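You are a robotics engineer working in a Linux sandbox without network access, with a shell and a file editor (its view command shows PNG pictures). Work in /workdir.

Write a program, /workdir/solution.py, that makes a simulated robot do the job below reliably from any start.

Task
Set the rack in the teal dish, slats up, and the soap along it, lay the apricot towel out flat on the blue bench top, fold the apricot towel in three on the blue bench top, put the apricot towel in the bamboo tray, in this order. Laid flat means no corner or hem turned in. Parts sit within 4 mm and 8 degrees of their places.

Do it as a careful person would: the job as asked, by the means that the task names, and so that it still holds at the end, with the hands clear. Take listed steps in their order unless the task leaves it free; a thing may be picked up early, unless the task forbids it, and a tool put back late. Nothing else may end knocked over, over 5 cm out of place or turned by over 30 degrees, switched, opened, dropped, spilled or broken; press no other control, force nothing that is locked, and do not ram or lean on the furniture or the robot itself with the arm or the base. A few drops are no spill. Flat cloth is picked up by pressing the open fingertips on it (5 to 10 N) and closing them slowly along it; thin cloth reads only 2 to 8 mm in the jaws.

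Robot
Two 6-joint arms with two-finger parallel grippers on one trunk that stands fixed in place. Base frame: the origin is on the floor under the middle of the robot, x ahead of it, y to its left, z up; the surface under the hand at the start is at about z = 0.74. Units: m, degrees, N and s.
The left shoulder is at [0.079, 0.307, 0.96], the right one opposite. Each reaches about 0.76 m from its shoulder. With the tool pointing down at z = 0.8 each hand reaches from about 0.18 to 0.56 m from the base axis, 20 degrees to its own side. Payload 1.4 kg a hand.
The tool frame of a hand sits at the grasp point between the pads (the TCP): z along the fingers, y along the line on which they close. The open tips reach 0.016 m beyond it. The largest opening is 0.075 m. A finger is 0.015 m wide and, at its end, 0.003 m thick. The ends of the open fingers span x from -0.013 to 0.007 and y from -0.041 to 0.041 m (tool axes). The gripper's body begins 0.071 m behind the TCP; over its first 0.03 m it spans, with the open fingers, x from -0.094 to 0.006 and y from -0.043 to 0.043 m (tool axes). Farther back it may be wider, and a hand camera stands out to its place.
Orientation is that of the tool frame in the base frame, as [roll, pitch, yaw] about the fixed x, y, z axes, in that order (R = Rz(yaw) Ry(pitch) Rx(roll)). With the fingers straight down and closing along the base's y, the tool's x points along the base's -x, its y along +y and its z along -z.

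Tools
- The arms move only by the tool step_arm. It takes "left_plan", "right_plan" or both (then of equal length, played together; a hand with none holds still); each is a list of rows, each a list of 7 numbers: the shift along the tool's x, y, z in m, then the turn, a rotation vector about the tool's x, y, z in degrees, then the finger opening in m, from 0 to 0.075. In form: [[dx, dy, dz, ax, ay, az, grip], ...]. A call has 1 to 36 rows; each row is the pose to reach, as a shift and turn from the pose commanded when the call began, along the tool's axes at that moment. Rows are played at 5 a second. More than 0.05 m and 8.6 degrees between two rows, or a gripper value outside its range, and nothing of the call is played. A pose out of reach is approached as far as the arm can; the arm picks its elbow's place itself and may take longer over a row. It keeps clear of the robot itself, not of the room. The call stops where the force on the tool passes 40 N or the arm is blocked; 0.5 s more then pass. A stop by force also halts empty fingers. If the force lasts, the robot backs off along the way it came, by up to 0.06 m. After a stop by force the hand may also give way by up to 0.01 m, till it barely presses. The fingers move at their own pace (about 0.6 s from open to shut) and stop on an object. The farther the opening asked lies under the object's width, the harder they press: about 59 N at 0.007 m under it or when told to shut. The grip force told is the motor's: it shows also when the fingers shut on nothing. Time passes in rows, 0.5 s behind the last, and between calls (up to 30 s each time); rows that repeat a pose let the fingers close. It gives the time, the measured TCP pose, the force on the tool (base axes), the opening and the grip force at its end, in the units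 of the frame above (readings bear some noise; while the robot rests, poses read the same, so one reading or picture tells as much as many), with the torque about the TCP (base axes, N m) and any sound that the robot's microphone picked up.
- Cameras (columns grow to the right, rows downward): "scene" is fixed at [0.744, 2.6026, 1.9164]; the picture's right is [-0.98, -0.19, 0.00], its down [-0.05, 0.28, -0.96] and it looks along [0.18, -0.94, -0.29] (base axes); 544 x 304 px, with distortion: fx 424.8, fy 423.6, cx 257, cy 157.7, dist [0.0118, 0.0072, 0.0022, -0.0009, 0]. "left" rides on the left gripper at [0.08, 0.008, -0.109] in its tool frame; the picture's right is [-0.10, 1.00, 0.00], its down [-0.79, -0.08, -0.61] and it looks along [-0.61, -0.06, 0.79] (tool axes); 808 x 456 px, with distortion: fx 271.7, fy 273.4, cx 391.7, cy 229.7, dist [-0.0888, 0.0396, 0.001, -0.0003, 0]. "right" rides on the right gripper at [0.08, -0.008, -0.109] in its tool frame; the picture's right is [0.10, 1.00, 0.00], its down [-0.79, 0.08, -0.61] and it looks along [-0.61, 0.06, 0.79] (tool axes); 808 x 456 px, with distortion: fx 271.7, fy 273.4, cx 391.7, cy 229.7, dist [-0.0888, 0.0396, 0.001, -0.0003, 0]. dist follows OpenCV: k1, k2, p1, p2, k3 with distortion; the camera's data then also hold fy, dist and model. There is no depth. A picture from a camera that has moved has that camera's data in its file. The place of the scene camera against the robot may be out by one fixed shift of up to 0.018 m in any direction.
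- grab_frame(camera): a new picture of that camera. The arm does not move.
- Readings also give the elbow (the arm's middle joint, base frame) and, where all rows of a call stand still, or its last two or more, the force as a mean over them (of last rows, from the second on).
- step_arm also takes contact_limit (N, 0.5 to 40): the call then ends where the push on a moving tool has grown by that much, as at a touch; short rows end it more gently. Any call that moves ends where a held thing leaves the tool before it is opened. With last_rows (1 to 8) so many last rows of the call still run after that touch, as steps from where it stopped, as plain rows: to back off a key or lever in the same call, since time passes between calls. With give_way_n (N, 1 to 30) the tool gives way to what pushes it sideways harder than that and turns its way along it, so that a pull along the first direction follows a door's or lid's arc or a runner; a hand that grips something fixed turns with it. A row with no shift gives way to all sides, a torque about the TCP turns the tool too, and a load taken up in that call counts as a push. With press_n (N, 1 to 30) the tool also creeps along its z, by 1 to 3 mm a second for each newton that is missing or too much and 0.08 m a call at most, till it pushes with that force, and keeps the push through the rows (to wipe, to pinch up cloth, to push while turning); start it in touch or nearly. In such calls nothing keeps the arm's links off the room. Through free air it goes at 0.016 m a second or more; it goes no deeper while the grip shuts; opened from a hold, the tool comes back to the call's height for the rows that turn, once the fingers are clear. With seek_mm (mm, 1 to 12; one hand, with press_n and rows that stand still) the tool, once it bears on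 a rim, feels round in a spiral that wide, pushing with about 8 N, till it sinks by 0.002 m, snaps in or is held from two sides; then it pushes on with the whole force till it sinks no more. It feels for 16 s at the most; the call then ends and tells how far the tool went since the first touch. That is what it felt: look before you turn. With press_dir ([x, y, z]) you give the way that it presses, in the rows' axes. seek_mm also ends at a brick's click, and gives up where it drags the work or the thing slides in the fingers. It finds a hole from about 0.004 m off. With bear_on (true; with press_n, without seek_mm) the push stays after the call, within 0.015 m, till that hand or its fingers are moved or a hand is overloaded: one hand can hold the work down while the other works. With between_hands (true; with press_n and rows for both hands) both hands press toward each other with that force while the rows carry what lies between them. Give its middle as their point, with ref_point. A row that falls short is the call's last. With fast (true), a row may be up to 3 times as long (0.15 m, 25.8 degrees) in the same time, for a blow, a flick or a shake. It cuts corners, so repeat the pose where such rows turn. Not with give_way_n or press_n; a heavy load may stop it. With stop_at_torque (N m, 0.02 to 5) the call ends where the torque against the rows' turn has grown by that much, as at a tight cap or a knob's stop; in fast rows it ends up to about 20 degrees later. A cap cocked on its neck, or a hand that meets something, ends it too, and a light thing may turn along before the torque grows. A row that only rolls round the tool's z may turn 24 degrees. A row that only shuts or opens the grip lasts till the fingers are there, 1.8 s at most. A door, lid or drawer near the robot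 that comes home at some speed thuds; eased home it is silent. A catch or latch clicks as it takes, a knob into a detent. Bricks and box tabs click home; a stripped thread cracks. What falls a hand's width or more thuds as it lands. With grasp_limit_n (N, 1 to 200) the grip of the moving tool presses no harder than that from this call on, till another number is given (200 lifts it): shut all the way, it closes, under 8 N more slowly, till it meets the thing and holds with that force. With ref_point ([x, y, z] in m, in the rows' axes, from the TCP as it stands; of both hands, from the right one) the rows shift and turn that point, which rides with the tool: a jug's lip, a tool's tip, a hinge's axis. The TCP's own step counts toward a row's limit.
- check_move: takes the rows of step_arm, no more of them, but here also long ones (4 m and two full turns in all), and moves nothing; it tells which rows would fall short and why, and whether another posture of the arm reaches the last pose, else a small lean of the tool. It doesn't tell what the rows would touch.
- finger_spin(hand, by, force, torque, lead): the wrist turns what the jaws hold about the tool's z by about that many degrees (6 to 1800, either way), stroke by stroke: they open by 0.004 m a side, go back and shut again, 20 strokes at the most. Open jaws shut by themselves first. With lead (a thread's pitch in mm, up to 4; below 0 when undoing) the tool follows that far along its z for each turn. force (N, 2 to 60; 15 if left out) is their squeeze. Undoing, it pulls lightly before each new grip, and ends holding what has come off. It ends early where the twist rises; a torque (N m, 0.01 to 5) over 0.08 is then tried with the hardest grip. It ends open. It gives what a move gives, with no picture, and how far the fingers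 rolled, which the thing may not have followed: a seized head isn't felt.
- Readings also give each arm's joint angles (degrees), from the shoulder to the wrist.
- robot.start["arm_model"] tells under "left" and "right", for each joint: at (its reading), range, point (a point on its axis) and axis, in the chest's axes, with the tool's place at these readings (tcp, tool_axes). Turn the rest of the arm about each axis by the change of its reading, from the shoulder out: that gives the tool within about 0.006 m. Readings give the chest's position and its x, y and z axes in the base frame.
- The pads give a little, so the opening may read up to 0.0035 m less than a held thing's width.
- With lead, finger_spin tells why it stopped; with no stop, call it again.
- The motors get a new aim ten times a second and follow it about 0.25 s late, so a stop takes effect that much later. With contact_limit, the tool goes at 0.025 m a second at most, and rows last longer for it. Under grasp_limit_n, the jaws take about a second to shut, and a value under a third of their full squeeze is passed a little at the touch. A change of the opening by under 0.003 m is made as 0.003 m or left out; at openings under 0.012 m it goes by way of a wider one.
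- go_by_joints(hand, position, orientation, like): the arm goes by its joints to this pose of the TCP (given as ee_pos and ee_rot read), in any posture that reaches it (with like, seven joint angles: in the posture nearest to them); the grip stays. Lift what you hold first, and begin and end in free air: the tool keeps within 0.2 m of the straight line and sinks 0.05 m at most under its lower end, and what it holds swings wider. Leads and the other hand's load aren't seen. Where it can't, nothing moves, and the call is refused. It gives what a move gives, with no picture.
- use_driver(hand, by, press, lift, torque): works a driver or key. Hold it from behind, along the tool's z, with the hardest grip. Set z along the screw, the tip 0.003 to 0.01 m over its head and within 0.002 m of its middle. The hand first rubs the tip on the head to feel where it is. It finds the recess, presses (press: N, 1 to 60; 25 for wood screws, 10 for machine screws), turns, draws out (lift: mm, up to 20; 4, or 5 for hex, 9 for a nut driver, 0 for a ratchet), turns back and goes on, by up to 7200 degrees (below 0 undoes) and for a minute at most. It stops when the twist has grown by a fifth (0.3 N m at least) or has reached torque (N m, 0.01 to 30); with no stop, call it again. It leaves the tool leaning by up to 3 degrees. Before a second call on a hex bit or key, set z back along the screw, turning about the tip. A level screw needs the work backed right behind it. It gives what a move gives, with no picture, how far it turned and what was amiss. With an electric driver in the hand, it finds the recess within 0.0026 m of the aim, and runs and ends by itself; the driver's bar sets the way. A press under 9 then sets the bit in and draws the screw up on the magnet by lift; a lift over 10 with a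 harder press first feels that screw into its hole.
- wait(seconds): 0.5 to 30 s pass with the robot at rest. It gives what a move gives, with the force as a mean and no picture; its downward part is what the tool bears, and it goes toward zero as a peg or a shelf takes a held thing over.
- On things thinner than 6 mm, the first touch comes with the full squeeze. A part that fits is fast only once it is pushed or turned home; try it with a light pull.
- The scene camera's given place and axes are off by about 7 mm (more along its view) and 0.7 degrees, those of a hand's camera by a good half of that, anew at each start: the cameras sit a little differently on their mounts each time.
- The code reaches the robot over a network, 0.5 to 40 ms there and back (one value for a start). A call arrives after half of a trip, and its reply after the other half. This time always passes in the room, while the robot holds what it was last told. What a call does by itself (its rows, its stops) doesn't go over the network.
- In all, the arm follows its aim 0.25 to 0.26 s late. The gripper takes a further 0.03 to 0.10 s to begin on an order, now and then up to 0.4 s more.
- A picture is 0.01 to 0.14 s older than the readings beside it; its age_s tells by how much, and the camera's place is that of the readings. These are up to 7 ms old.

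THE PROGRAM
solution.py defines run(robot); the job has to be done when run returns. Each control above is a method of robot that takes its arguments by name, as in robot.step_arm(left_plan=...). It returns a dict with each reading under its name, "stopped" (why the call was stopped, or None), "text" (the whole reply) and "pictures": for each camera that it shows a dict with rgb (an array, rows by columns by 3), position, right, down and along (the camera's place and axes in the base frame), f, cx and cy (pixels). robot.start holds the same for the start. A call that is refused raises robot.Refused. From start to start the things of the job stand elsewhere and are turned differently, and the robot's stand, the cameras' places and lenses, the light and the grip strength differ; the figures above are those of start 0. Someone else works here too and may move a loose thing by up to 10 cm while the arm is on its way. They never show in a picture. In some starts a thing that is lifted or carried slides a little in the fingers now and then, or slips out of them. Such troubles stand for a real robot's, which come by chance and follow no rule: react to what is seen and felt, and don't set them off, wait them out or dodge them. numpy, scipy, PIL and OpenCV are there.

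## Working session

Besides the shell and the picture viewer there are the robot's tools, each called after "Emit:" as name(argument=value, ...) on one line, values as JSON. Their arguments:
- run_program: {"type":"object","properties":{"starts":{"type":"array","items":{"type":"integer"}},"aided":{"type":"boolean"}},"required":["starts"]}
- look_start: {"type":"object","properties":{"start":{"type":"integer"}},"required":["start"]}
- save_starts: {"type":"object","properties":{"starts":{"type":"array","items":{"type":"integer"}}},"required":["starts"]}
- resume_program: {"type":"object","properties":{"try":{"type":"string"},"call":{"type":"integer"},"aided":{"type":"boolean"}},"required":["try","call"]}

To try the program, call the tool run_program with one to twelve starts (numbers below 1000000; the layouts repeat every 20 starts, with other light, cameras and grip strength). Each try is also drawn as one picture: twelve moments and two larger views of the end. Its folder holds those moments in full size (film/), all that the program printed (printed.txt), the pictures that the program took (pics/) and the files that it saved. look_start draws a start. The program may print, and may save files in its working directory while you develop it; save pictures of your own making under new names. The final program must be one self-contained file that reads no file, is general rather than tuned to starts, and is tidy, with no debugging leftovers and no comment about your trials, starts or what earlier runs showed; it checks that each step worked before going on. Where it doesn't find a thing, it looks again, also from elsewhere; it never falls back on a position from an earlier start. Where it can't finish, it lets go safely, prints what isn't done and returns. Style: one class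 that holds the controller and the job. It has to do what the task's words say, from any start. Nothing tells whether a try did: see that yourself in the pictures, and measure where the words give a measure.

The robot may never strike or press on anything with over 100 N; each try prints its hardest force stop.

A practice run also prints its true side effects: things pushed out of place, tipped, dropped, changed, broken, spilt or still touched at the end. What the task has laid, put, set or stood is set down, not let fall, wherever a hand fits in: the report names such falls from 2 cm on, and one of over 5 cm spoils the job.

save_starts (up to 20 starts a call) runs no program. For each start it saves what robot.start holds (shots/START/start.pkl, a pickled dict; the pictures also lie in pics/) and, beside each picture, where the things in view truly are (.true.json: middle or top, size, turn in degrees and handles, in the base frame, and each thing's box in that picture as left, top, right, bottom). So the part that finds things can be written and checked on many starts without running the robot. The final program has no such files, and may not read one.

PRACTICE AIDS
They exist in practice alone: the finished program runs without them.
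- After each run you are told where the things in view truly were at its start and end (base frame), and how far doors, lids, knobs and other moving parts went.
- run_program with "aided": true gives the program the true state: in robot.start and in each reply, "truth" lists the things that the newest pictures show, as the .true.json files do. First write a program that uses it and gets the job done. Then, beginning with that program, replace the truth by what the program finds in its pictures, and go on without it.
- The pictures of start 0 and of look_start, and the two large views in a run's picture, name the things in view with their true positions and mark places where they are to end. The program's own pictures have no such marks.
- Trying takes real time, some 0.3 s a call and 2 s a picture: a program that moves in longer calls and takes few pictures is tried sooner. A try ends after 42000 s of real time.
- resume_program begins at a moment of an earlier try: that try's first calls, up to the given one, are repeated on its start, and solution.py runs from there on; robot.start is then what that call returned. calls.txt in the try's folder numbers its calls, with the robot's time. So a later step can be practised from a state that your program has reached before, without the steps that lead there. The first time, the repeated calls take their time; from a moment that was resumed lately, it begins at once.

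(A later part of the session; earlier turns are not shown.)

```bash
cd /workdir/dev; cat part4_cloth.py part5_clothsight.py
```

```text
    # ------------------------------------------------------------------ handling cloth

    def obstacle_height(self, point, margin):
        """Height of what stands on the bench within a margin of a point."""
        return max(tall * (self.distance(name, point) < margin) for name, tall in STANDING.items())

    def can_be(self, hand, place, axes):
        """Whether the arm reaches a TCP pose with its camera clear of the bench and what stands on it."""
        camera = place + axes @ CAMERA_BODY
        return self.slack(hand, place, axes) > 3 and camera[2] - TOP - self.obstacle_height(camera, 0.035) > 0.033

    def pinch_pose(self, hand, tip, along=None):
        """The easiest TCP pose with both fingertips level at a point, closing along a heading if it can."""
        radial, options = heading(tip - SHOULDER[hand]), []
        for yaw in radial + np.arange(-90, 91, 7.5):
            for tilt in np.arange(0, 43, 3):
                axes = facing(yaw, tilt)
                place = tip - axes @ TIP
                if min(self.slack(hand, place + [0, 0, up], axes) for up in (0.0, 0.04)) > 3:
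                    if self.can_be(hand, place, axes):
                        miss = abs(wrap(yaw + 90 - along, 180)) if along is not None else 0.0
                        options.append((tilt + miss + 0.2 * abs(yaw - radial), place, axes))
                    break
        return min(options, key=lambda option: option[0])[1:] if options else None

    def air_pose(self, hand, tip, least=0.0, roll=0.0, lean=0.0):
        """TCP pose with the fingertips at a point, tilted outward by least or by as much as the reach needs."""
        best, tilt = None, least
        while tilt < 104:
            axes = rot(2, heading(tip - SHOULDER[hand])) @ rot(1, -tilt) @ rot(0, lean) @ rot(2, roll) @ DOWN
            room = self.slack(hand, tip - axes @ TIP, axes, joints=5)
            if best is None or room > best[0]:
                best = room, tip - axes @ TIP, axes
            if room > 7:
                break
            tilt += np.clip((7 - room) / 4, 0.4, 6.0)
        return best[1:]

    @staticmethod
    def attitude(hand, place, axes):
        """The tilt, roll and lean of a TCP pose, as air_pose takes them."""
        local = rot(2, -heading(place + axes @ TIP - SHOULDER[hand])) @ axes @ DOWN
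        pitch, lean, roll = Rotation.from_matrix(local).as_euler("YXZ", degrees=True)
        return np.array([-pitch, roll, lean])

    def sweep(self, paths, attitudes, speed=0.15):
        """Lead one or both hands' fingertips along equally many points each, starting and ending gently."""
        lines = {hand: np.array([self.tip(hand), *path]) for hand, path in paths.items()}
        legs = np.max([np.linalg.norm(np.diff(line, axis=0), axis=1) for line in lines.values()], 0)
        marks = np.r_[0, np.cumsum(legs + 1e-6)]
        changes = {hand: (self.attitude(hand, *self.pose(hand)), np.array(attitudes[hand], float)) for hand in paths}
        count = int(max(marks[-1] / speed * 5, *(np.abs(b - a).max() / 7 for a, b in changes.values()))) + 5
        pace = np.minimum(1.0, np.minimum(np.arange(count) + 0.5, np.arange(count)[::-1] + 0.5) / 5)
        along = np.cumsum(pace) / pace.sum() * marks[-1]
        rows = {}
        for hand, line in lines.items():
            tips = np.stack([np.interp(along, marks, line[:, k]) for k in range(3)], 1)
            start, end = changes[hand]
            rows[hand] = [(*self.air_pose(hand, tip, *(start + (end - start) * part)), self.grip[hand])
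                          for tip, part in zip(tips, np.minimum(1.0, along / min(marks[-1], 0.4)))]
        return self.play_rows(rows)

    def press(self, hand, openings, force, give):
        """Press the fingertips down while they go through these openings; give: how far a leaning hand slides for it."""
        axes = self.pose(hand)[1]
        back = axes.T @ (axes[:, 2] * [-give, -give, 0.0])
        plan = [[float(v) for v in (*(back * (i + 1) / len(openings)), 0, 0, 0, opening)] for i, opening in enumerate(openings)]
        self.step(**{hand + "_plan": plan}, press_n=force, press_dir=[float(v) for v in -axes[2]], grasp_limit_n=200)
        self.grip[hand], self.lead[hand] = float(openings[-1]), np.zeros(6)

    def pinch(self, hand, place, axes, opening=0.05, force=7, pile=0.006):
        """Pinch up cloth that lies up to pile high under a TCP pose, from just above; tells whether it is in the jaws."""
        self.move(hand, place + [0, 0, pile + 0.004], axes, opening, pace=0.015)
        for attempt in range(3):
            before = self.tip(hand)[2]
            self.press(hand, [opening] * 8, force, 0.0 if attempt else 0.01)
            if self.tip(hand)[2] < max(TOP + min(pile, 0.016) + 0.004, before - 0.003 if attempt else 0.0):
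                break
        if self.tip(hand)[2] > TOP + pile + 0.006:
            return False
        self.press(hand, [*np.arange(opening - 0.006, 0.0115, -0.006), 0.0], force, 0.02)
        self.move(hand, self.pose(hand)[0] + [0, 0, 0.035], pace=0.015)
        return self.has_cloth(hand)

    def has_cloth(self, hand):
        return 0.0012 < self.width(hand) < 0.026 and self.grip[hand] == 0.0

    def let_go(self, hands, opening=OPEN):
        """Open hands and draw them up, back and sideways out of the cloth."""
        self.set_grip(hands, opening, 3)
        paths, attitudes = {}, {}
        for hand in hands:
            self.hold[hand] = None
            place, axes = self.pose(hand)
            clear = self.tip(hand) + axes[:, 0] * [0, 0.06, 0] - 0.025 * axes[:, 2] + [0, 0, 0.025]
            paths[hand], attitudes[hand] = [clear, clear + [-0.03, 0.015 * SIDE[hand], 0.05]], self.attitude(hand, place, axes)
        self.sweep(paths, attitudes, 0.13)

    def take_from_basket(self):
        """Pinch the towel up out of its basket, off its middle so that one corner will hang lowest."""
        hand = "right"
        if "basket" not in self.found:
            self.find("basket", hand)
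        self.park([OTHER[hand]])
        for attempt in range(8):
            place, axes = self.thing("basket")
            ways = sorted((axes @ [i, j, 0] for i in (-1, 1) for j in (-1, 1)),
                          key=lambda way: way[0] - 2 * way[1])
            way = ways[attempt // 2]
            pose = self.pinch_pose(hand, place + 0.035 * way, heading(way) + 90)
            if pose is None:
                continue
            self.rise([hand], 0.1)
            self.follow({hand: [(pose[0] + [0, 0, up], pose[1], 0.052) for up in (0.11, 0.07)]}, hold=1)
            self.look(hand)
            if np.linalg.norm(self.thing("basket")[0] - place) > 0.012:
                continue
            if self.pinch(hand, *pose, 0.052, pile=0.024):
                self.hold[hand] = "anywhere"
                self.on_bench.discard("basket")
                self.sweep({hand: [at(self.tip(hand), 0.08), at(place, 0.2), at(place, 0.47), at(HANG[hand], HANG_HEIGHT)]},
                           {hand: (0, SIDEWAYS[hand], 0)}, 0.16)
                return
            self.set_grip([hand], OPEN)

    def lowest_end(self, view, hung, near):
        """How the lowest end of a towel that hangs from a point shows, taken to lie as far off as the point near.

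        Gives the ray to its tip, and the width and middle of its lowest few centimetres.
        """
        mask = cv2.morphologyEx(view.mask["towel"].astype(np.uint8), cv2.MORPH_OPEN, np.ones((2, 2), np.uint8))
        contours = [c[:, 0] for c in cv2.findContours(mask, cv2.RETR_EXTERNAL, cv2.CHAIN_APPROX_NONE)[0]
                    if cv2.contourArea(c) > 150]
        if not contours:
            return None
        ways = (self.rays(view, np.vstack(contours)) * view.scale + view.shift) @ view.axes.T
        ahead = unit((near - view.place) * [1, 1, 0])
        points = view.place + ways * ((near - view.place) @ ahead / np.maximum(ways @ ahead, 1e-3))[:, None]
        points = points[(np.linalg.norm((points - hung)[:, :2], axis=1) < 0.16) & (np.abs(hung[2] - points[:, 2] - 0.36) < 0.2)]
        if len(points) < 30:
            return None
        tip = points[points[:, 2] < points[:, 2].min() + 0.002].mean(0)
        sideways = np.cross([0, 0, 1], ahead)
        across = (points - tip)[points[:, 2] < tip[2] + 0.04] @ sideways
        across = across[np.abs(across) < 0.07]
        return SimpleNamespace(ray=(view.place, tip), width=np.ptp(across), yaw=heading(tip - view.place),
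                               aside=sideways * np.clip((across.min() + across.max()) / 2, -0.02, 0.02))

    @staticmethod
    def crossing(rays):
        """The point nearest to some rays, each through two points, and how far it is from each."""
        across = [np.eye(3) - np.outer(unit(b - a), unit(b - a)) for a, b in rays]
        point = np.linalg.solve(sum(across), sum(m @ a for m, (a, _) in zip(across, rays)))
        return point, np.array([np.linalg.norm(m @ (point - a)) for m, (a, _) in zip(across, rays)])

    def sight_corner(self, hand):
        """Look at the hanging towel's lowest corner from all sides that the hand reaches: (corner, sightings)."""
        holder = OTHER[hand]
        hung = self.tip(holder)
        radial, corner, sights = heading(hung - SHOULDER[hand]), at(hung, 0.17), []
        self.rise([hand], 0.15)
        for swing in (35, 13, -10, -32, -55):
            yaw = radial + swing * SIDE[hand]
            back, tilt = (0.14, 62) if sights else (0.17, 52)
            middle = at((corner + hung) / 2, np.clip(corner[2] - TOP, 0.09, 0.3) + 0.06)
            if self.move(hand, middle - back * rot(2, yaw)[:, 0], facing(yaw, tilt), OPEN, hold=1):
                break
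            sight = self.lowest_end(self.look(hand), hung, corner)
            while not sights and self.has_cloth(holder):
                drop = min(0.1 if sight is None else sight.ray[1][2] - TOP - 0.18, hung[2] - TOP - 0.42)
                if drop < 0.07:
                    break
                self.sweep({holder: [hung - [0, 0, drop]]}, {holder: self.attitude(holder, *self.pose(holder))}, 0.1)
                hung = self.tip(holder)
                sight = self.lowest_end(self.look(hand), hung, corner)
            if not self.has_cloth(holder):
                return None, []
            if sight:
                sights.append(sight)
                corner = self.crossing([s.ray for s in sights[-3:]])[0] if len(sights) > 1 else sight.ray[1]
                if np.linalg.norm((corner - hung)[:2]) > 0.15:
                    corner = sight.ray[1]
        if len(sights) < 3:
            return None, []
        while True:
            corner, misses = self.crossing([s.ray for s in sights])
            if misses.max() < 0.01 or len(sights) == 3:
                return corner, sorted(sights, key=lambda sight: sight.width)
            del sights[misses.argmax()]

    def take_lowest(self, hand):
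        """Take the lowest corner of the towel that hangs from the other hand, as nearly edge on as can be."""
        corner, sights = self.sight_corner(hand)
        for attempt, sight in enumerate(sights[:3]):
            yaw, hung = sight.yaw, self.tip(OTHER[hand])
            ahead = rot(2, yaw)[:, 0]
            axes = next((a for a in (facing(yaw, tilt) for tilt in (85, 78, 72, 66, 58))
                         if all(self.can_be(hand, corner + [0, 0, 0.015] - back * ahead, a) for back in (0.0, 0.045, 0.09))), None)
            if axes is None or corner[2] < TOP + 0.075:
                continue
            now = self.pose(hand)[0]
            ring = [corner + [0, 0, 0.06] - 0.14 * rot(2, a)[:, 0] for a in np.linspace(heading(corner - now), yaw, 4)[1:]]
            self.follow({hand: [(p, facing(heading(corner - p), 66), OPEN) for p in ring]
                        + [(corner + [0, 0, 0.015] - 0.09 * ahead, axes, OPEN)]}, hold=2)
            fresh = self.lowest_end(self.look(hand), hung, corner)
            if fresh is None or np.linalg.norm(fresh.ray[1] - corner) > 0.08 or fresh.ray[1][2] < TOP + 0.07:
                continue
            goal = fresh.ray[1] + fresh.aside + [0, 0, 0.015] + 0.004 * ahead
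            self.note("fresh", fresh.ray[1], round(yaw), round(fresh.width, 3))
            self.follow({hand: [(goal - 0.06 * ahead, axes, None), (goal, axes, None)]}, pace=0.02, hold=1)
            self.set_grip([hand], 0.0, 4, grasp_limit_n=200)
            if self.has_cloth(hand) and self.width(hand) < (0.008 if attempt else 0.0055):
                self.hold[hand] = "hanging"
                return True
            self.set_grip([hand], OPEN, 2)
            self.move(hand, goal - 0.1 * ahead, axes, pace=0.025)
        return False

    # ------------------------------------------------------------------ seeing the towel on the bench

    def views_of(self, points, back=0.08, height=0.17, tilt=32.0):
        """For each hand a picture of the bench around a point, from behind it, so that the fingers hide little."""
        self.rise(list(points), min(height, 0.1))
        ways = {}
        for hand, point in points.items():
            out = (point - SHOULDER[hand]) * [1, 1, 0]
            tip = at(SHOULDER[hand] + unit(out) * min(np.linalg.norm(out) - back, 0.755), height)
            ways[hand] = [(*self.air_pose(hand, tip, tilt), OPEN)]
        self.follow(ways, hold=1)
        return [self.look(hand) for hand in points]

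    def chart(self, views, height=0.003):
        """The bench from above in cells of CELL: where cloth and bare bench show, and the cloth's outlines, largest first."""
        origin = self.thing("bench")[0][:2] - np.array(SIZE["bench"][:2]) / 2
        shape = (np.array(SIZE["bench"][:2]) / CELL).astype(int)
        points = np.c_[origin + np.indices(shape).reshape(2, -1).T * CELL, np.full(shape.prod(), TOP + height)]
        plain = (np.min([self.distance(name, points) for name in STANDING], 0) > 0.015).reshape(shape)
        beside_basket = (self.distance("basket", points) < 0.02).reshape(shape)
        votes, orange, pale = np.zeros(shape), np.zeros(shape, bool), np.zeros(shape, bool)
        for view in views:
            pixels = self.project(view, points).reshape(*shape, 2)
            r, g, b = np.moveaxis(self.sample(view.relative, pixels), 2, 0)
            inside = ((pixels > 2) & (pixels < np.array(view.dark.shape[::-1]) - 3)).all(2)
            towel, bright = (inside & (self.sample(view.mask[name].astype(np.float32), pixels) > 0.5)
                             for name in ("towel", "wood or towel"))
            warm = inside & plain & (r > 1.62 * b) & (r > 1.08 * g) & (g > 1.15 * b) & (r > 0.55)
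            bare = inside & (r < 1.62 * b) & (b > 0.3) & (b > 0.8 * g) & ~towel
            votes += ((towel | warm) * 1.0 - bare) / np.linalg.norm(points - view.place, axis=1).reshape(shape) ** 3
            orange |= towel | (bright & plain)
            pale |= inside & (r > 1.12 * b) & (b > 0.6)
        cloth = cv2.morphologyEx((votes > 0).astype(np.uint8), cv2.MORPH_OPEN, np.ones((2, 2), np.uint8))
        stripe = pale & (cv2.morphologyEx(cloth, cv2.MORPH_CLOSE, cv2.getStructuringElement(cv2.MORPH_ELLIPSE, (21, 21))) > 0)
        count, labels = cv2.connectedComponents(cloth | stripe)
        share = np.bincount(labels[orange], minlength=count) / np.bincount(labels.ravel())
        cloth = ((share > 0.15)[labels] & (labels > 0)).astype(np.uint8)
        contours = sorted(cv2.findContours(cloth, cv2.RETR_EXTERNAL, cv2.CHAIN_APPROX_NONE)[0], key=cv2.contourArea, reverse=True)
        return SimpleNamespace(origin=origin, cloth=cloth, bare=((votes < 0) | beside_basket) & (cloth == 0),
                               outlines=[origin + c[:, 0, ::-1] * CELL for c in contours if cv2.contourArea(c) * CELL ** 2 > 0.0012])

    @staticmethod
    def cells(chart, layer, points):
        """A layer of a chart at points; False off the chart."""
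        index = np.round((np.atleast_2d(points)[:, :2] - chart.origin) / CELL).astype(int)
        inside = ((index >= 0) & (index < layer.shape)).all(1)
        return inside & (layer[tuple(np.where(inside, index.T, 0))] > 0)

    def corners_in(self, chart, bare=0.75):
        """Square corners of the cloth with that share of bare bench round them: (place, heading into the cloth, shorter leg)."""
        found = []
        for outline in chart.outlines:
            ring = np.vstack([outline, outline[:1]])
            marks = np.r_[0, np.cumsum(np.linalg.norm(np.diff(ring, axis=0), axis=1))]
            line = np.stack([np.interp(np.arange(0, marks[-1], CELL), marks, ring[:, k]) for k in range(2)], 1)
            ahead, behind = np.roll(line, -12, 0) - line, np.roll(line, 12, 0) - line
            sharp = (ahead * behind).sum(1) / (np.linalg.norm(ahead, axis=1) * np.linalg.norm(behind, axis=1) + 1e-9)
            for i in np.flatnonzero((sharp > -0.45) & (sharp >= np.max([np.roll(sharp, k) for k in range(-8, 9)], 0))):
                legs = []
                for sense in (1, -1):
                    run = line[(i + sense * np.arange(3, 50)) % len(line)]
                    middle = run[:17].mean(0)
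                    way = np.linalg.svd(run[:17] - middle)[2][0]
                    way = way * np.sign(way @ (middle - line[i]))
                    astray = np.abs((run - middle) @ [way[1], -way[0]]) > 0.0022 + 0.00007 * np.arange(len(run))
                    legs.append((middle, way, (3 + np.argmax(np.r_[astray, True])) * CELL))
                (p, u, m), (q, v, n) = legs
                if abs(u @ v) > 0.3 or min(m, n) < 0.038:
                    continue
                corner = p + u * np.linalg.solve(np.c_[u, -v], q - p)[0]
                steps = np.arange(0.0, 0.036, 0.005)[:, None]
                outside = np.vstack([corner + steps * u - 0.008 * v, corner + steps * v - 0.008 * u])
                filled = self.cells(chart, chart.cloth, corner + (steps + 0.006) * (u + v) / 1.4).all()
                if filled and self.cells(chart, chart.bare, outside).mean() > bare and np.linalg.norm(corner - line[i]) < 0.007:
                    found.append((at(corner, 0.0), heading(u + v), min(m, n)))
        return found

    def edge_near(self, chart, point, outward):
        """Where the cloth ends against the bare bench, on the line through a point; None if that doesn't show."""
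        steps, ends = np.arange(-0.06, 0.06, CELL), []
        for aside in np.arange(-0.04, 0.041, 0.005):
            line = point + aside * np.cross([0, 0, 1], outward) + steps[:, None] * outward
            cloth = np.flatnonzero(self.cells(chart, chart.cloth, line))
            if len(cloth) > 3 and self.cells(chart, chart.bare, line)[cloth[-1]:cloth[-1] + 5].any():
                ends.append(steps[cloth[-1]] + CELL / 2)
        return point + np.median(ends) * outward if len(ends) > 3 else None

    @staticmethod
    def measure(chart):
        """The largest piece of cloth in a chart: its span from left to right and its depth, and how true its corners are."""
        if not chart.outlines:
            return None
        outline = chart.outlines[0].astype(np.float32)
        ahead, across, _ = rot(2, wrap(cv2.minAreaRect(outline)[2], 90)).T
        local = outline @ np.array([ahead, across])[:, :2].T
        corners = {(i, j): at(outline[(local @ [i, j]).argmax()], 0.0) for i in (-1, 1) for j in (-1, 1)}
        low, high = np.percentile(local, [8, 92], axis=0)
        return SimpleNamespace(chart=chart, ahead=ahead, across=across, corners=corners, area=cv2.contourArea(outline),
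                               middle=at(np.array([ahead, across]).T @ (low + high) / 2, 0.0),
                               depth=high[0] - low[0], span=high[1] - low[1], extent=np.ptp(local, axis=0),
                               diagonal=min(np.linalg.norm(corners[1, j] - corners[-1, -j]) for j in (-1, 1)))

    def inspect(self, middle, depth, height=0.003):
        """Measure the towel round a point with both hands' cameras: from behind, and from right over its far edge.

        A far corner that is curled under stands up, and from behind it looks as if it lay flat.
        """
        views = self.views_of({hand: middle + [-0.07, 0.16 * SIDE[hand], 0.0] for hand in HANDS}, 0.14, 0.3, 22)
        self.note("inspect0", self.measure(self.chart(views, height)))
        views += self.views_of({hand: middle + [depth / 2, 0.17 * SIDE[hand], 0.0] for hand in HANDS}, -0.05, 0.17, 50)
        towel = self.measure(self.chart(views, height))
        self.note("inspect", towel)
        return towel
```

```bash
cd /workdir/dev; cat part6_spread.py
```

```text
    # ------------------------------------------------------------------ laying the towel out

    def site(self):
        """The middle of the towel's near edge when it lies flat: as near and as central as the things around allow."""
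        grid = np.array([[x, y, 0.0] for x in np.linspace(0, TOWEL[1], 10) for y in np.linspace(-0.5, 0.5, 16) * TOWEL[0]])
        spots = np.array([at((x, y), 0.0) for x in np.arange(0.44, 0.64, 0.005) for y in np.arange(-0.06, 0.2, 0.01)])
        lack = sum(np.maximum(0.0, margin - self.distance(name, spots[:, None] + grid).min(1))
                   for name, margin in (("dish", 0.035), ("basket", 0.018), ("tray", 0.018)))
        return spots[(12 * lack + spots[:, 0] + 0.5 * np.abs(spots[:, 1] - 0.03)).argmin()]

    @staticmethod
    def farthest(site, half, reach):
        """How far beyond the site both hands get, that far to its sides, with a reach from their shoulders."""
        return SHOULDER["left"][0] + np.sqrt(reach ** 2 - (SHOULDER["left"][1] - half + abs(site[1])) ** 2) - site[0]

    def turn_line(self, ends, attitudes):
        """Lead both hands to new points, turning the towel between them as a line that grows no longer than at its ends."""
        (a0, b0), (a1, b1) = [self.tip(hand) for hand in HANDS], [ends[hand] for hand in HANDS]
        d0, d1 = a0 - b0, a1 - b1
        paths = {hand: [] for hand in HANDS}
        for t in np.arange(1, 9) / 8:
            angle = np.arctan2(d0[2], d0[1]) * (1 - t) + np.arctan2(d1[2], d1[1]) * t
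            length = np.hypot(*d0[1:]) * (1 - t) + np.hypot(*d1[1:]) * t
            span = np.array([d0[0] * (1 - t) + d1[0] * t, length * np.cos(angle), length * np.sin(angle)]) * (1 - 0.2 * t * (1 - t))
            for hand in HANDS:
                paths[hand].append((a0 + b0) / 2 * (1 - t) + (a1 + b1) / 2 * t + SIDE[hand] * span / 2)
        return self.sweep(paths, attitudes)

    def apart(self):
        return np.linalg.norm(self.tip("left") - self.tip("right"))

    def lead_edge(self, middles, attitudes, speed):
        """Lead the middle of the level edge between the hands along points, no tauter than it is; tells whether both hold on."""
        half = self.apart() / 2
        if self.both_hold():
            self.sweep({hand: [middle + [0, half * SIDE[hand], 0] for middle in middles] for hand in HANDS}, attitudes, speed)
        return self.both_hold()

    def hand_over(self, hand):
        """With both hands on the hanging towel, bring them level and let go with the other one."""
        site, half = self.site(), 0.45 * self.apart()
        self.turn_line({h: at(site + [0.1, half * SIDE[h], 0], 0.3) for h in HANDS}, {h: (40, SIDEWAYS[h], 0) for h in HANDS})
        if self.has_cloth(hand):
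            self.let_go([OTHER[hand]])

    def make_room(self, hand):
        """Take a free hand out of the middle of the bench."""
        if self.tip(hand)[1] * SIDE[hand] < 0.17:
            self.rise([hand], 0.13)
            self.move(hand, *self.air_pose(hand, at((0.42, 0.24 * SIDE[hand]), 0.22), 40), OPEN)

    def hang(self, hand, lean=0.0):
        """Let the towel hang from a hand alone, clear of the bench; tells whether it does."""
        tip, top = self.tip(hand), at(HANG[hand], HANG_HEIGHT - 0.0005 * abs(lean))
        ahead, height = max(self.site()[0] + 0.08, top[0]), tip[2] - TOP
        path = [top]
        if height < 0.4:
            self.make_room(OTHER[hand])
            path = [at(tip, max(0.1, height)), at((ahead, 0.7 * tip[1]), max(0.33, height)), at((ahead, 0.3 * tip[1]), 0.55), top]
        if lean or np.linalg.norm(tip - top) > 0.04:
            self.sweep({hand: path}, {hand: (60, SIDEWAYS[hand], lean)}, 0.16)
        return self.has_cloth(hand) and np.linalg.norm(self.tip(hand) - top) < 0.05

    def set_down(self, hand):
        """Lay what a hand has of the towel loosely on the bench, and let go."""
        self.make_room(OTHER[hand])
        site = self.site() + [0.0, 0.05 * SIDE[hand], 0.0]
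        height = max(0.1, self.tip(hand)[2] - TOP)
        steps = ((0.08, height), (0.08, min(height, 0.3)), (0.14, 0.06))
        self.sweep({hand: [at(self.tip(hand), height), *(at(site + [ahead, 0, 0], up) for ahead, up in steps)]}, {hand: (0, 0, 0)})
        self.let_go([hand])

    def lay_flap(self):
        """With the towel held by two opposite corners, lay it down so that its free corners trail toward the robot."""
        site, half = self.site(), min(self.apart(), 0.48) / 2
        far = min(0.22, self.farthest(site, half, 0.72))
        attitudes = {hand: (55, SIDEWAYS[hand], 0) for hand in HANDS}
        self.turn_line({hand: at(site + [0, half * SIDE[hand], 0], 0.33) for hand in HANDS}, attitudes)
        self.note("spread")
        return self.lead_edge([at(site + [ahead, 0, 0], up) for ahead, up in ((0.005, 0.245), (0.055, 0.18), (far, 0.065))], attitudes, 0.12)

    def corner_pose(self, hand, corner, inset=0.034):
        """The TCP pose for pinching a corner that lies on the bench."""
        place, inward, _ = corner
        return self.pinch_pose(hand, place + inset * rot(2, inward)[:, 0], inward + 90 + 12 * SIDE[hand])

    def hover(self, hand, place, axes):
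        """Go over a TCP pose at the bench, with the fingers out of the camera's way, and look: the chart."""
        above = place + [0, 0, 0.055] - 0.025 * unit(axes[:, 0] * [-1, -1, 0])
        self.rise([hand], 0.08)
        self.follow({hand: [(above + [0, 0, 0.04], axes, OPEN), (above, axes, OPEN)]}, hold=1)
        return self.chart([self.look(hand)])

    def corners_near(self, hand, point):
        """The corners that lie flat around a point and point toward the robot."""
        corners = self.corners_in(self.chart(self.views_of({hand: point})))
        self.note("corners", corners)
        return [corner for corner in corners if abs(corner[1]) < 100]

    def take_corner(self, hand, corners, near, within):
        """Pinch up the plainest of the corners that lie within some distance of a point; tells whether the hand has it."""
        corners = [c for c in corners if np.linalg.norm(c[0] - near) < within and self.corner_pose(hand, c)]
        corner = min(corners, key=lambda c: np.linalg.norm(c[0] - near) - 2 * c[2], default=None)
        for attempt in range(4 if corner else 0):
            again = [c for c in self.corners_in(self.hover(hand, *self.corner_pose(hand, corner)), 0.3)
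                     if np.linalg.norm(c[0] - corner[0]) < 0.03 and self.corner_pose(hand, c)]
            self.note("again", again)
            if not again:
                return False
            corner = again[0]
            pose = self.corner_pose(hand, corner, 0.034 + 0.004 * attempt)
            if pose and self.pinch(hand, *pose) and self.width(hand) < 0.007:
                self.hold[hand] = "flat"
                self.grip_turn[hand] = wrap(heading(pose[1][:, 1]) - 90 - corner[1])
                return True
            self.let_go([hand])
        return False

    def take_near_corner(self, hand, towel):
        """Pinch up the towel's near corner on a hand's side, if it lies flat."""
        near, inward = towel.corners[-1, SIDE[hand]], heading(towel.ahead) - 45 * SIDE[hand]
        if self.lies_flat(towel) and self.take_corner(hand, [(near, inward, 0.1)], near, 0.04):
            return True
        return self.take_corner(hand, self.corners_near(hand, near), near, 0.07)

    def draw_nearer(self, hand, point):
        """Rake cloth that lies too far out for a pinch toward the robot, with shut fingertips."""
        back = unit((SHOULDER[hand] - point) * [1, 1, 0])
        self.rise([hand], 0.12)
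        self.follow({hand: [(*self.air_pose(hand, at(point, height), 0, SIDEWAYS[hand]), 0.0) for height in (0.12, 0.04)]})
        axes = self.pose(hand)[1]
        rows = [[float(v) for v in (*(axes.T @ back * length), 0, 0, 0, 0)] for length in np.r_[[0.0] * 12, np.arange(1, 9) * 0.011]]
        self.step(**{hand + "_plan": rows}, press_n=5, press_dir=[float(v) for v in -axes[2]])
        self.move(hand, self.pose(hand)[0] + [0, 0, 0.1], opening=OPEN)

    def take_anywhere(self, towel):
        """Pinch the towel up wherever a hand gets at it."""
        depth = cv2.distanceTransform(towel.chart.cloth, cv2.DIST_L2, 3) * CELL
        cells = np.argwhere(depth[::5, ::5] > min(0.022, 0.7 * depth.max())) * 5
        points = np.c_[towel.chart.origin + cells * CELL, np.full(len(cells), TOP)]
        outline = towel.chart.outlines[0].astype(np.float32)
        points = [p for p in points if cv2.pointPolygonTest(outline, (p[0], p[1]), False) > 0 and self.distance("dish", p) > 0.045
                  and min(abs(self.distance(name, p)) for name in ("tray", "basket")) > 0.035]
        options = sorted(((np.linalg.norm((p - SHOULDER[hand])[:2]), hand, p) for p in points for hand in HANDS), key=lambda o: o[0])
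        if not options:
            raise RuntimeError("the towel lies where no hand gets at it")
        poses = [(hand, self.pinch_pose(hand, point)) for _, hand, point in options[:72:6]]
        poses = [(hand, pose) for hand, pose in poses if pose]
        if not poses:
            self.draw_nearer(*options[0][1:])
        for hand, pose in poses[::3]:
            self.make_room(OTHER[hand])
            self.hover(hand, pose[0] + [0, 0, 0.03], pose[1])
            if self.pinch(hand, *pose, 0.055, pile=0.035):
                self.hold[hand] = "anywhere"
                return
            self.let_go([hand])

    def take_hold(self, towel):
        """Pinch up both near corners of a towel that lies nearly flat, else one corner, else any part of it."""
        if towel.area > 0.8 * TOWEL[0] * TOWEL[1] and abs(towel.span - TOWEL[0]) < 0.04:
            for hand in HANDS:
                self.take_near_corner(hand, towel)
        corners = [c for c in self.corners_in(towel.chart) if abs(c[1]) < 100]
        for corner in sorted(corners, key=lambda c: c[0][0] - 3 * c[2])[:2]:
            hand = "left" if corner[0][1] > 0 else "right"
            if not any(self.hold.values()):
                self.make_room(OTHER[hand])
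                self.take_corner(hand, [corner], corner[0], 0.01)
        if not any(self.hold.values()):
            self.take_anywhere(towel)

    def edge_attitude(self, hand, site):
        """How a hand is turned while it has a corner of a long edge."""
        if self.hold[hand] == "hanging":
            return 50, SIDEWAYS[hand], 0
        radial = heading(site + [0, 0.2 * SIDE[hand], 0] - SHOULDER[hand])
        return 0, np.clip(self.grip_turn[hand] - 45 * SIDE[hand] - radial, -35, 35), 0

    def lay_down(self):
        """Let the towel hang by both corners of a long edge, lay it down and let go.

        By corners that were pinched up flat, it is drawn toward the robot and comes to lie flat;
        its free edge grazes the bench first, so that it trails and doesn't curl under.
        Else it is drawn away, so that its free corners lie flat within reach.
        """
        site, half = self.site(), TOWEL[0] / 2 - 0.03
        attitudes = {hand: self.edge_attitude(hand, site) for hand in HANDS}
        self.turn_line({hand: at(site + [0.13, half * SIDE[hand], 0], 0.34) for hand in HANDS}, attitudes)
        self.note("curtain")
        if "hanging" in self.hold.values():
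            steps = (0.0, 0.31), (0.0, 0.27), (0.03, 0.21), (0.12, 0.11), (min(0.23, self.farthest(site, half, 0.71)), 0.055)
        else:
            far = min(0.37, self.farthest(site, half, 0.77))
            steps = (far, 0.28), (far, 0.25), (0.65 * far, 0.18), (0.085, 0.06), (0.05, 0.035), (0.025, 0.028), (0.025, 0.012)
        middles = [at(site + [ahead, 0, 0], up) for ahead, up in steps]
        if self.lead_edge(middles[:1], attitudes, 0.13) and self.lead_edge(middles[1:], attitudes, 0.11):
            self.note("laid")
            self.let_go(HANDS, 0.05)

    def both_hold(self):
        return all(self.has_cloth(hand) for hand in HANDS)

    def find_second_corner(self, holder, misses):
        """One step from a hold with one hand toward both corners of a long edge; tells whether it got on."""
        taker = OTHER[holder]
        if not (self.hang(holder, (0, 30, -30)[misses % 3] * SIDE[holder]) and self.take_lowest(taker)):
            return False
        self.note("taken", round(self.apart(), 3))
        if self.hold[holder] == "anywhere" or self.apart() < 0.37:
            self.hand_over(taker)
            return True
        if not self.lay_flap():
            return False
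        self.let_go([taker])
        self.note("flap")
        site = self.site()
        places = {hand: site + [0.02, 0.13 * SIDE[hand], 0] for hand in HANDS}
        corners = self.corners_near(taker, places[taker])
        if not self.take_corner(taker, corners, places[taker], 0.1):
            if misses or self.hold[holder] == "hanging":
                self.let_go([holder])
            return False
        if self.hold[holder] == "hanging" and not any(np.linalg.norm(c[0] - places[holder]) < 0.1 for c in corners):
            # The other flap is rolled up; it unrolls when the towel hangs from the new corner alone.
            self.let_go([holder])
            return True
        # The other flap may lie over the edge between the hands: it falls off when that edge is steep.
        low = at((site[0] + 0.1, self.tip(taker)[1]), 0.07)
        self.turn_line({taker: low, holder: low + [0.02, 0.14 * SIDE[holder], 0.35]},
                       {hand: self.edge_attitude(hand, site) for hand in HANDS})
        self.note("steep")
        return True

    def find_towel(self):
        """Measure the towel where it is laid out; look over the whole bench if it isn't there."""
        towel = self.inspect(self.site() + [TOWEL[1] / 2, 0, 0], TOWEL[1])
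        if towel is None or towel.area < 0.012:
            towel = self.measure(self.chart(list(self.lookouts("right"))))
        if towel is None:
            raise RuntimeError("the towel is not to be seen")
        return towel

    def lies_flat(self, towel):
        """Whether the whole towel shows, with no corner or hem turned in, on the bare bench top."""
        clear = all(self.distance(name, np.array(list(towel.corners.values()))).min() > -0.003 for name in STANDING)
        return (clear and towel.area > 0.94 * TOWEL[0] * TOWEL[1] and towel.diagonal > np.hypot(*TOWEL) - 0.028
                and towel.span > TOWEL[0] - 0.022 and towel.depth > TOWEL[1] - 0.014)

    def spread_out(self):
        """Lay the towel out flat, from wherever it is; gives its measures."""
        misses = 0
        for _ in range(self.ROUNDS):
            for hand in HANDS:
                if self.hold[hand] and not self.has_cloth(hand):
                    self.let_go([hand])
            holders = [hand for hand in HANDS if self.hold[hand]]
            self.note("round", self.hold)
            if len(holders) == 2:
                self.lay_down()
            elif holders and misses < 4:
                misses = 0 if self.find_second_corner(holders[0], misses) else misses + 1
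            elif holders:
                self.set_down(holders[0])
            elif "basket" in self.on_bench:
                self.take_from_basket()
                self.on_bench.discard("basket")
            else:
                towel = self.find_towel()
                if self.lies_flat(towel):
                    return towel
                self.take_hold(towel)
                misses = 0
        raise RuntimeError("the towel would not lie flat")
```

```bash
cd /workdir/dev; cat part7_fold.py part8_job.py part9_tail.py; echo ------; cat /tmp/m.py; echo -----; cat g_common.py; cat harness.py build.sh
```

```text
    # ------------------------------------------------------------------ folding

    def take_short_edge(self):
        """With the flat towel's near corners in hand, lift it by both corners of its right end; tells whether that worked.

        The far corner of that end is out of the left hand's reach, so the towel is laid down askew
        to let it trail toward the robot. The right hand keeps its corner and leans out of the way.
        """
        ahead, along, _ = rot(2, -35).T
        end = at((0.585, -0.06), 0.0)
        end[1] += max(0.0, 0.12 - (end - self.thing("dish")[0]) @ along) / along[1]
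        attitudes = {"left": (0, -35, 0), "right": (0, 0, 22)}

        def ends(back, height):
            right = end - back * ahead + [0, 0, height]
            return {"right": right, "left": right + 0.378 * along + [0, 0, max(0.0, 0.09 - height)]}

        self.turn_line(ends(0.12, 0.33), attitudes)
        self.note("askew")
        if not self.both_hold():
            return False
        steps = (0.22, 0.28), (0.22, 0.25), (0.15, 0.19), (0.0, 0.06)
        self.sweep({hand: [ends(*step)[hand] for step in steps] for hand in HANDS}, attitudes, 0.11)
        self.let_go(["left"], 0.05)
        self.note("trailed")
        corner = end - 0.21 * ahead - 0.02 * along
        if not (self.has_cloth("right") and self.take_corner("left", self.corners_near("left", corner), corner, 0.1)):
            return False
        self.note("short edge")
        self.turn_line({hand: end - (0.085 + 0.098 * SIDE[hand]) * ahead + 0.05 * along + [0.02, 0, 0.3] for hand in HANDS},
                       {"left": (0, 20, 0), "right": (0, 70, 10)})
        self.note("lifting")
        return self.both_hold()

    def fold(self):
        """Lower the towel by the corners of one end, to and fro, so that it lies in three layers; gives its measures."""
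        site = self.site()
        far_side = at((site[0] + 0.165, np.clip(site[1], 0.03, 0.06)), 0.0)
        high, low = ({"left": (0, roll, 0), "right": (0, self.ROLL[2], 0)} for roll in self.ROLL[:2])
        self.turn_line({hand: far_side + [-0.02, (TOWEL[1] / 2 - 0.032) * SIDE[hand], 0.49] for hand in HANDS}, high)
        self.note("long curtain")
        for steps in self.FOLD:
            if not self.lead_edge([far_side + [-back, 0, up] for back, up in steps], high if steps[-1][1] > 0.2 else low, 0.09):
                return None
            self.note("stroke")
        self.let_go(HANDS, 0.035)
        towel = self.inspect(far_side - [0.075, 0, 0], TOWEL[0] / 3, 0.012)
        return towel if self.is_folded(towel) else None

    @staticmethod
    def is_folded(towel):
        """Whether the towel's outline is a neat rectangle of its width by a third of its length."""
        if towel is None:
            return False
        short, long = sorted((towel.span, towel.depth))
        return abs(short - TOWEL[0] / 3) < 0.04 and abs(long - TOWEL[1]) < 0.035 and towel.area > 0.85 * short * long

    # ------------------------------------------------------------------ into the tray

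    def end_pose(self, towel, end):
        """The left hand's TCP pose for taking an end of the folded towel, with one finger on it and one beside it."""
        inset, lean, opening, _ = self.END
        tip = at(end - inset * towel.across, opening / 2 * np.sin(np.radians(lean)))
        pose = self.pinch_pose("left", tip, heading(towel.across))
        if pose is None:
            return None
        axes = turn(-lean * towel.ahead) @ pose[1]
        return tip - axes @ TIP, axes

    def take_stack(self, towel):
        """Pinch all three layers of the folded towel at its left end."""
        hand, end = "left", towel.middle + towel.across * towel.span / 2
        pose = self.end_pose(towel, end)
        self.make_room(OTHER[hand])
        end = pose and self.edge_near(self.hover(hand, pose[0] + [0, 0, 0.02], pose[1]), end, towel.across)
        pose = None if end is None else self.end_pose(towel, end)
        if pose is not None and self.pinch(hand, *pose, self.END[2], 9, pile=0.03) and self.width(hand) > self.END[3]:
            return True
        self.note("thin", self.width(hand))
        self.let_go([hand])
        return False

    def put_in_tray(self, towel):
        """Carry the folded towel by one end and lay it in the tray; tells whether it lies there."""
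        hand = "left"
        self.views_of({hand: self.thing("tray")[0]}, 0.1, 0.25, 15)
        for _ in range(3):
            if self.take_stack(towel):
                break
            towel = self.inspect(towel.middle, TOWEL[0] / 3, 0.012)
            if not self.is_folded(towel):
                return False
        else:
            return False
        self.note("stack", self.width(hand))
        self.hold[hand] = "anywhere"
        start = self.tip(hand)
        place, axes = self.thing("tray")
        along = axes[:, 0] * np.sign(axes[0, 0])
        yaw = wrap(heading(self.pose(hand)[1][:, 1]) - 90)

        def carry(points, yaw, speed):
            roll = np.clip(yaw - heading(points[-1] - SHOULDER[hand]), -104, 104)
            self.sweep({hand: points}, {hand: (0, roll, 0)}, speed)
            return self.has_cloth(hand)

        def over_tray(ahead, height):
            return at(place + (ahead - TOWEL[1] / 2) * along, height)

        lift = [at(start - aside * towel.across, height) for aside, height in ((0.0, 0.05), (0.05, 0.18), (0.11, 0.31))]
        lower = [over_tray(*step) for step in ((0.26, 0.26), (0.23, 0.21), (0.14, 0.14), (0.06, 0.07), (0.02, 0.04), (0.02, 0.024))]
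        turned = yaw + heading(along) + 90 - heading(towel.ahead)
        for tag, points, angle, speed in (("lifted", lift, yaw, 0.1), ("over tray", [over_tray(0.26, 0.31)], turned, 0.1), ("down", lower, turned, 0.08)):
            if not carry(points, angle, speed):
                return False
            self.note(tag)
        self.set_grip([hand], 0.03, 3)
        self.hold[hand] = None
        self.follow({hand: [(self.pose(hand)[0] + shift, None, None) for shift in ([0, 0, 0.01] - 0.008 * along, [0, 0, 0.06] - 0.03 * along)]},
                    pace=0.012)
        return self.in_tray()

    def in_tray(self):
        """Whether the towel lies folded inside the tray."""
        place = self.thing("tray")[0]
        views = [view for aside in (-0.06, 0.06) for view in self.views_of({"left": place + [0.03, aside, 0]}, 0.06, 0.27, 5)]
        towel = self.measure(self.chart(views, 0.018))
        self.note("inspect", towel)
        return self.is_folded(towel) and all(self.distance("tray", c) < 0.008 for c in towel.corners.values())

    # ------------------------------------------------------------------ the job

    def towel_job(self):
        """Lay the towel out, fold it and put it in the tray; from the start again if it comes apart."""
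        if "tray" not in self.found:
            self.find("tray", "left")
        for _ in range(5):
            del self.done[2:]
            towel = self.spread_out()
            self.done.append("flat")
            towel = all(self.take_near_corner(hand, towel) for hand in HANDS) and self.take_short_edge() and self.fold()
            if towel:
                self.done.append("folded")
                if self.put_in_tray(towel):
                    self.done.append("in the tray")
                    return
        raise RuntimeError("the towel kept coming apart")

def run(robot):
    BenchJob(robot).run()
------
def snap(J,h,tag):
    pic=J.robot.grab_frame(camera=h)['pictures'][h]; pickle.dump(dict(pic=pic), open(f'p{J.robot.n:03d}_{tag}.pkl','wb')); J.note('stroke',tag)
def hem(J,h,c,u,v,inset=0.024):
    for k in range(4):
        for ins in np.arange(inset,.06,.004):
            o=J.pinch_pose(h,at(c,0)+(0.017+0.003*k)*u+ins*v,heading(u))
            if o: break
        p,R=o; log('hem',h,ins,J.attitude(h,p,R))
        J.rise([h],0.06); J.follow({h:[(p+[0,0,.06],R,.046),(p+[0,0,.035],R,.046)]})
        if J.pinch(h,p,R,.046): return
        J.set_grip([h],0.046)
    raise RuntimeError('no pinch')
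def edge(mid,yaw,half): return {h:mid+SIDE[h]*half*rot(2,yaw)[:,0] for h in HANDS}
def go(J,steps,att,speed=.11,half=None):
    half=half or J.apart()/2; E=[edge(at(m,z),yaw,half) for m,z,yaw in steps]
    r=J.sweep({h:[e[h] for e in E] for h in HANDS},att,speed)
    if r: log('STOP',r)
def main(J):
    J.let_go(HANDS,0.05); J.note('flat')
    K=J.corners(); u=np.array([0,1.,0]); v=np.array([1.,0,0])
    J.move('right',*J.air_pose('right',at((0.42,-0.36),0.16),30),OPEN)
    hem(J,'left',K[0],u,v,0.02); J.move('left',J.pose('left')[0]+[-.018,0,TOP+.015-J.tip('left')[2]],pace=.01)
    J.move('right',*J.air_pose('right',at((0.68,-0.3),0.16),30),OPEN); snap(J,'right','pulled'); K=J.corners()
    hem(J,'right',K[1],u,-v); snap(J,'left','both')
    a,b=J.tip('left'),J.tip('right'); half=J.apart()/2; log('half',half)
    m=(a+b)/2; y0=heading(a-b)%360
    go(J,[(m+[0.01,.02,0],.08,y0-6),(m+[0.01,.08,0],.28,155)],dict(left=(20,10,0),right=(20,-35,0)),half=half); snap(J,'left','peeled')
    go(J,[((.61,-.02),.42,145),((.61,.03),.5,120),((.62,.04),.5,90)],dict(left=(40,-50,-8),right=(40,-70,8)),half=half); snap(J,'left','turned')
    out=[]
    for att in (dict(left=(40,-50,-8),right=(40,-70,8)),dict(left=(40,-70,-8),right=(40,-100,0)),dict(left=(40,-20,-8),right=(40,-35,8))):
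        go(J,[((.62,.04),.5,90)],att,half=half); K=J.corners(); out.append((np.linalg.norm(K[2]-K[3]),len(out),att)); J.note('stroke',att,round(out[-1][0],3))
    J.note('stroke','wait'); att=max(out)[2]
    go(J,[((.66,.04),.48,90)],att,half=half); snap(J,'left','curtain')
    for st in ([(.66,.44),(.52,.31)],[(.655,.165)],[(.54,.05)]):
        go(J,[((x,.04),z,90) for x,z in st],att if st[-1][1]>.2 else dict(left=(0,-65,-12),right=(0,-95,12)),.09,half); snap(J,'left','stroke')
    J.let_go(HANDS,0.035); J.note('stroke','released')
    J.views_of({h:at((.58,.04+.08*SIDE[h]),0) for h in HANDS},0.1,0.2,25)
def run(robot):
    J = begin(robot,('021_start147',160))
    for k in ('FOLD','ROLL','END','LIMIT'): J.__dict__.pop(k,None)
    J.SNAP={}
    try: main(J)
    except Exception: print(traceback.format_exc()[-600:])
    done(J)
-----
def done(J):
    J.robot.save(); t=J.towel_truth(); print(J.robot.n,'w',J.width('left'),J.width('right'),'sim',J.robot.time,'real', round(time.time() - J.robot.t0))
def grab(J,h,pt,along=None,op=0.05,force=7,pile=.008):
    o=J.pinch_pose(h,at(pt,0),along); log('  pinch pose',h,pt,along,o and (round(heading(o[1][:,1])-90),round(np.degrees(np.arccos(-o[1][2,2])))))
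    if o is None: raise RuntimeError('no pinch pose')
    p,R=o
    J.rise([h],0.09); J.follow({h:[(p+[0,0,.09],R,op),(p+[0,0,.05],R,op)]},hold=1); J.look(h)
    ok=J.pinch(h,p,R,op,force,pile); J.look(h); J.say('pinched %s %.4f'%(ok,J.width(h))); return ok
def prep(J):
    J.survey(); J.park(['left'])
    if 'basket' not in J.found: J.find('basket','right')
    if 'tray' not in J.found: J.find('tray','left')
def near(J,h):
    K=J.corners(); d=np.linalg.norm(K-J.tip(h),axis=1); return 'ABCD'[d.argmin()]+' %.3f'%d.min()


# ======================= development harness (not part of the final program) =======================
import re, os, sys, pickle, time, traceback
sys.path.insert(0, '/workdir/dev')
import overlay
np.set_printoptions(precision=3, suppress=True, linewidth=200)
START = int(os.getcwd().split('start')[-1]) if 'start' in os.getcwd() else 0
LOG = open('log.txt', 'w', buffering=1)
def log(*a): print(*a, file=LOG)
class Spy:
    def __init__(s, robot, n=0):
        s.r = robot; s.start = robot.start; s.Refused = robot.Refused; s.n = n; s.job = None; s.truth = {}; s.t0 = time.time(); s.time = 0
        for t in robot.start.get('truth', []): s.truth[t['name']] = t
    def __getattr__(s, name):
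        f = getattr(s.r, name)
        def g(**k):
            s.save(); r = f(**k); s.n += 1; s.time = r.get('time_s', s.time)
            for t in r.get('truth', []): s.truth[t['name']] = t
            who = '<'.join(fr.name for fr in traceback.extract_stack()[-2:-7:-1] if fr.name not in ('step', 'follow', 'look', 'run', 'main', '<module>'))
            if name == 'step_arm':
                hs = [h for h in HANDS if h + '_plan' in k]; s.job.reading.update(r)
                log(s.n, '%.1f' % s.time, who, len(k[hs[0] + '_plan']), *[f"{h[0].upper()}{(s.job.tip(h) - [0, 0, TOP]).round(3)} w{r[h + '_gripper_width']:.4f} F{r[h + '_wrist_force']}" for h in hs], (r['stopped'] or '')[:90], *[x[:200] for x in r['text'].splitlines() if re.search('short|reach|clear of|itself', x)][:1])
            return r
        return g
    def save(s):
        d = {k: v for k, v in s.job.__dict__.items() if k != 'robot'}
        d['reading'] = {k: v for k, v in d['reading'].items() if k not in ('pictures', 'text')}
        os.makedirs('st', exist_ok=True); pickle.dump(d, open(f'st/{s.n}.pkl', 'wb'))
class Dev(BenchJob):
    def look(s, hand):
        before = {k: pickle.loads(pickle.dumps(v)) for k, v in s.__dict__.items() if k not in ('robot', 'reading')}
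        before['reading'] = {k: v for k, v in s.reading.items() if k not in ('pictures', 'text')}
        v = super().look(hand); n = s.robot.n
        pickle.dump(dict(pic=v.picture, cam=hand, job=before, truth=dict(s.robot.truth)), open(f'p{n:03d}_{hand}.pkl', 'wb'))
        t = s.towel_truth()
        log(n, 'look', hand, sorted(v.seen - {'bench'}))
        return v
    def report(s, tag, name, pose):
        d = s.thing('dish'); e = pose[0] + pose[1][:, 2] * SIZE[name][2] / 2 - d[0] - [0, 0, .008]
        log('   ', tag, name, 'est', (e * 1e3).round(1), round(wrap(heading(pose[1][:, 0]) - heading(d[1][:, 0]), 180), 1), round(np.degrees(np.arccos(min(1, pose[1][2, 2])))), 'true', s.true_off(name, 'dish'))
    def held_pose(s, v, name, held):
        h = super().held_pose(v, name, held); s.report('held' if h is not held else 'NOT SEEN held', name, (v.tool[0] + v.tool[1] @ h[0], v.tool[1] @ h[1])); return h
    def part_seen(s, v, name):
        p = super().part_seen(v, name)
        if p is not None and np.linalg.norm(p[0] - s.thing('dish')[0]) < .05: s.report('seen', name, p)
        return p
    def shift(s):
        return np.r_[s.thing('dish')[0][:2] - s.robot.truth['teal soap dish']['centre'][:2], 0]
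    def corners(s): return np.array(s.towel_truth()['own_corners']) + s.shift()
    def say(s, tag):
        t = s.towel_truth(); log('  ##', tag, t['own_corners'], t['lies_open'], t['top_z'])
    def note(s, tag, *x):
        K = s.corners() - [0, 0, TOP]; t = s.towel_truth()
        def nm(p): d = np.linalg.norm(K + [0, 0, TOP] - p, axis=1); return 'ABCD'[d.argmin()] + '%d' % (d.min() * 1e3)
        if tag in ('corners', 'again'): log('  ##', tag, [(c[0][:2].round(3).tolist(), round(c[1]), round(float(c[2]), 3), nm(c[0])) for c in x[0]])
        elif tag[:7] == 'inspect':
            w = x[0]; d = lambda a, b: int(np.linalg.norm(K[a] - K[b]) * 1e3)
            log('  ##', tag, s.robot.n, w and 'mid %s yaw %d span %.3f depth %.3f ext %s area %.4f diag %.3f flat %s' % (w.middle[:2].round(3), heading(w.ahead), w.span, w.depth, w.extent.round(3), w.area, w.diagonal, s.lies_flat(w)),
                'TRUE', t['lies_open'], 'top', int((t['top_z'] - TOP) * 1e3), 'diag', d(0, 2), d(1, 3), (K * 1e3).round().astype(int).tolist(), {k: v for k, v in t.items() if k not in ('name', 'centre', 'corners', 'own_corners', 'top_z', 'lies_open', 'box')} or '')
        elif tag == 'fresh': log('  ##', tag, (x[0] - [0, 0, TOP]).round(3), nm(x[0]), *x[1:])
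        else: log('  ##', tag, s.robot.n, *x, *[h[0].upper() + nm(s.tip(h)) for h in HANDS if s.has_cloth(h)], (K * 1e3).round().astype(int).tolist(), *(['box', ((np.array(t['corners']) + s.shift())[:, :2] * 1e3).round().astype(int).tolist(), 'top', int((t['top_z'] - TOP) * 1e3)] if tag in ('stroke', 'down') else []), t['lies_open'])
        if tag == 'round' and s.robot.time > s.LIMIT: raise RuntimeError('time')
        for h in s.SNAP.get(tag, ()):
            pic = s.robot.grab_frame(camera=h)['pictures'][h]; pickle.dump(dict(pic=pic), open(f'p{s.robot.n:03d}_{tag.replace(" ", "")}.pkl', 'wb'))
    LIMIT, SNAP = 1e9, {}
    def towel_truth(s): return s.robot.truth.get('apricot towel')
    def true_off(s, a, b):
        T = s.robot.truth; N = dict(dish='teal soap dish', rack='slatted soap rack', soap='lavender guest soap')
        if N[a] not in T or N[b] not in T: return None
        A, B = T[N[a]], T[N[b]]
        return '%s %d %d' % (((np.array(A['centre']) - B['centre']) * 1e3).round().astype(int), wrap(A['yaw'] - B['yaw'], 180), A['tilt'])
def begin(robot, resume=None):
    """resume=(try, call): take the job's state from that try"""
    spy = Spy(robot, resume[1] if resume else 0)
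    if resume:
        J = Dev.__new__(Dev); J.__dict__.update(pickle.load(open(f'/workdir/runs/{resume[0]}/st/{resume[1]}.pkl', 'rb'))); J.robot = spy
    else:
        J = Dev(spy)
    spy.job = J
    return J
#!/bin/bash
# build.sh [harness main file]  -> ../solution.py ; always writes core.py
cd /workdir/dev
cat part[0-9]*.py > core.py
if [ -n "$1" ]; then cat core.py harness.py $1 > ../solution.py; else cp core.py ../solution.py; fi
python3 -c "import ast;ast.parse(open('/workdir/solution.py').read())"
```

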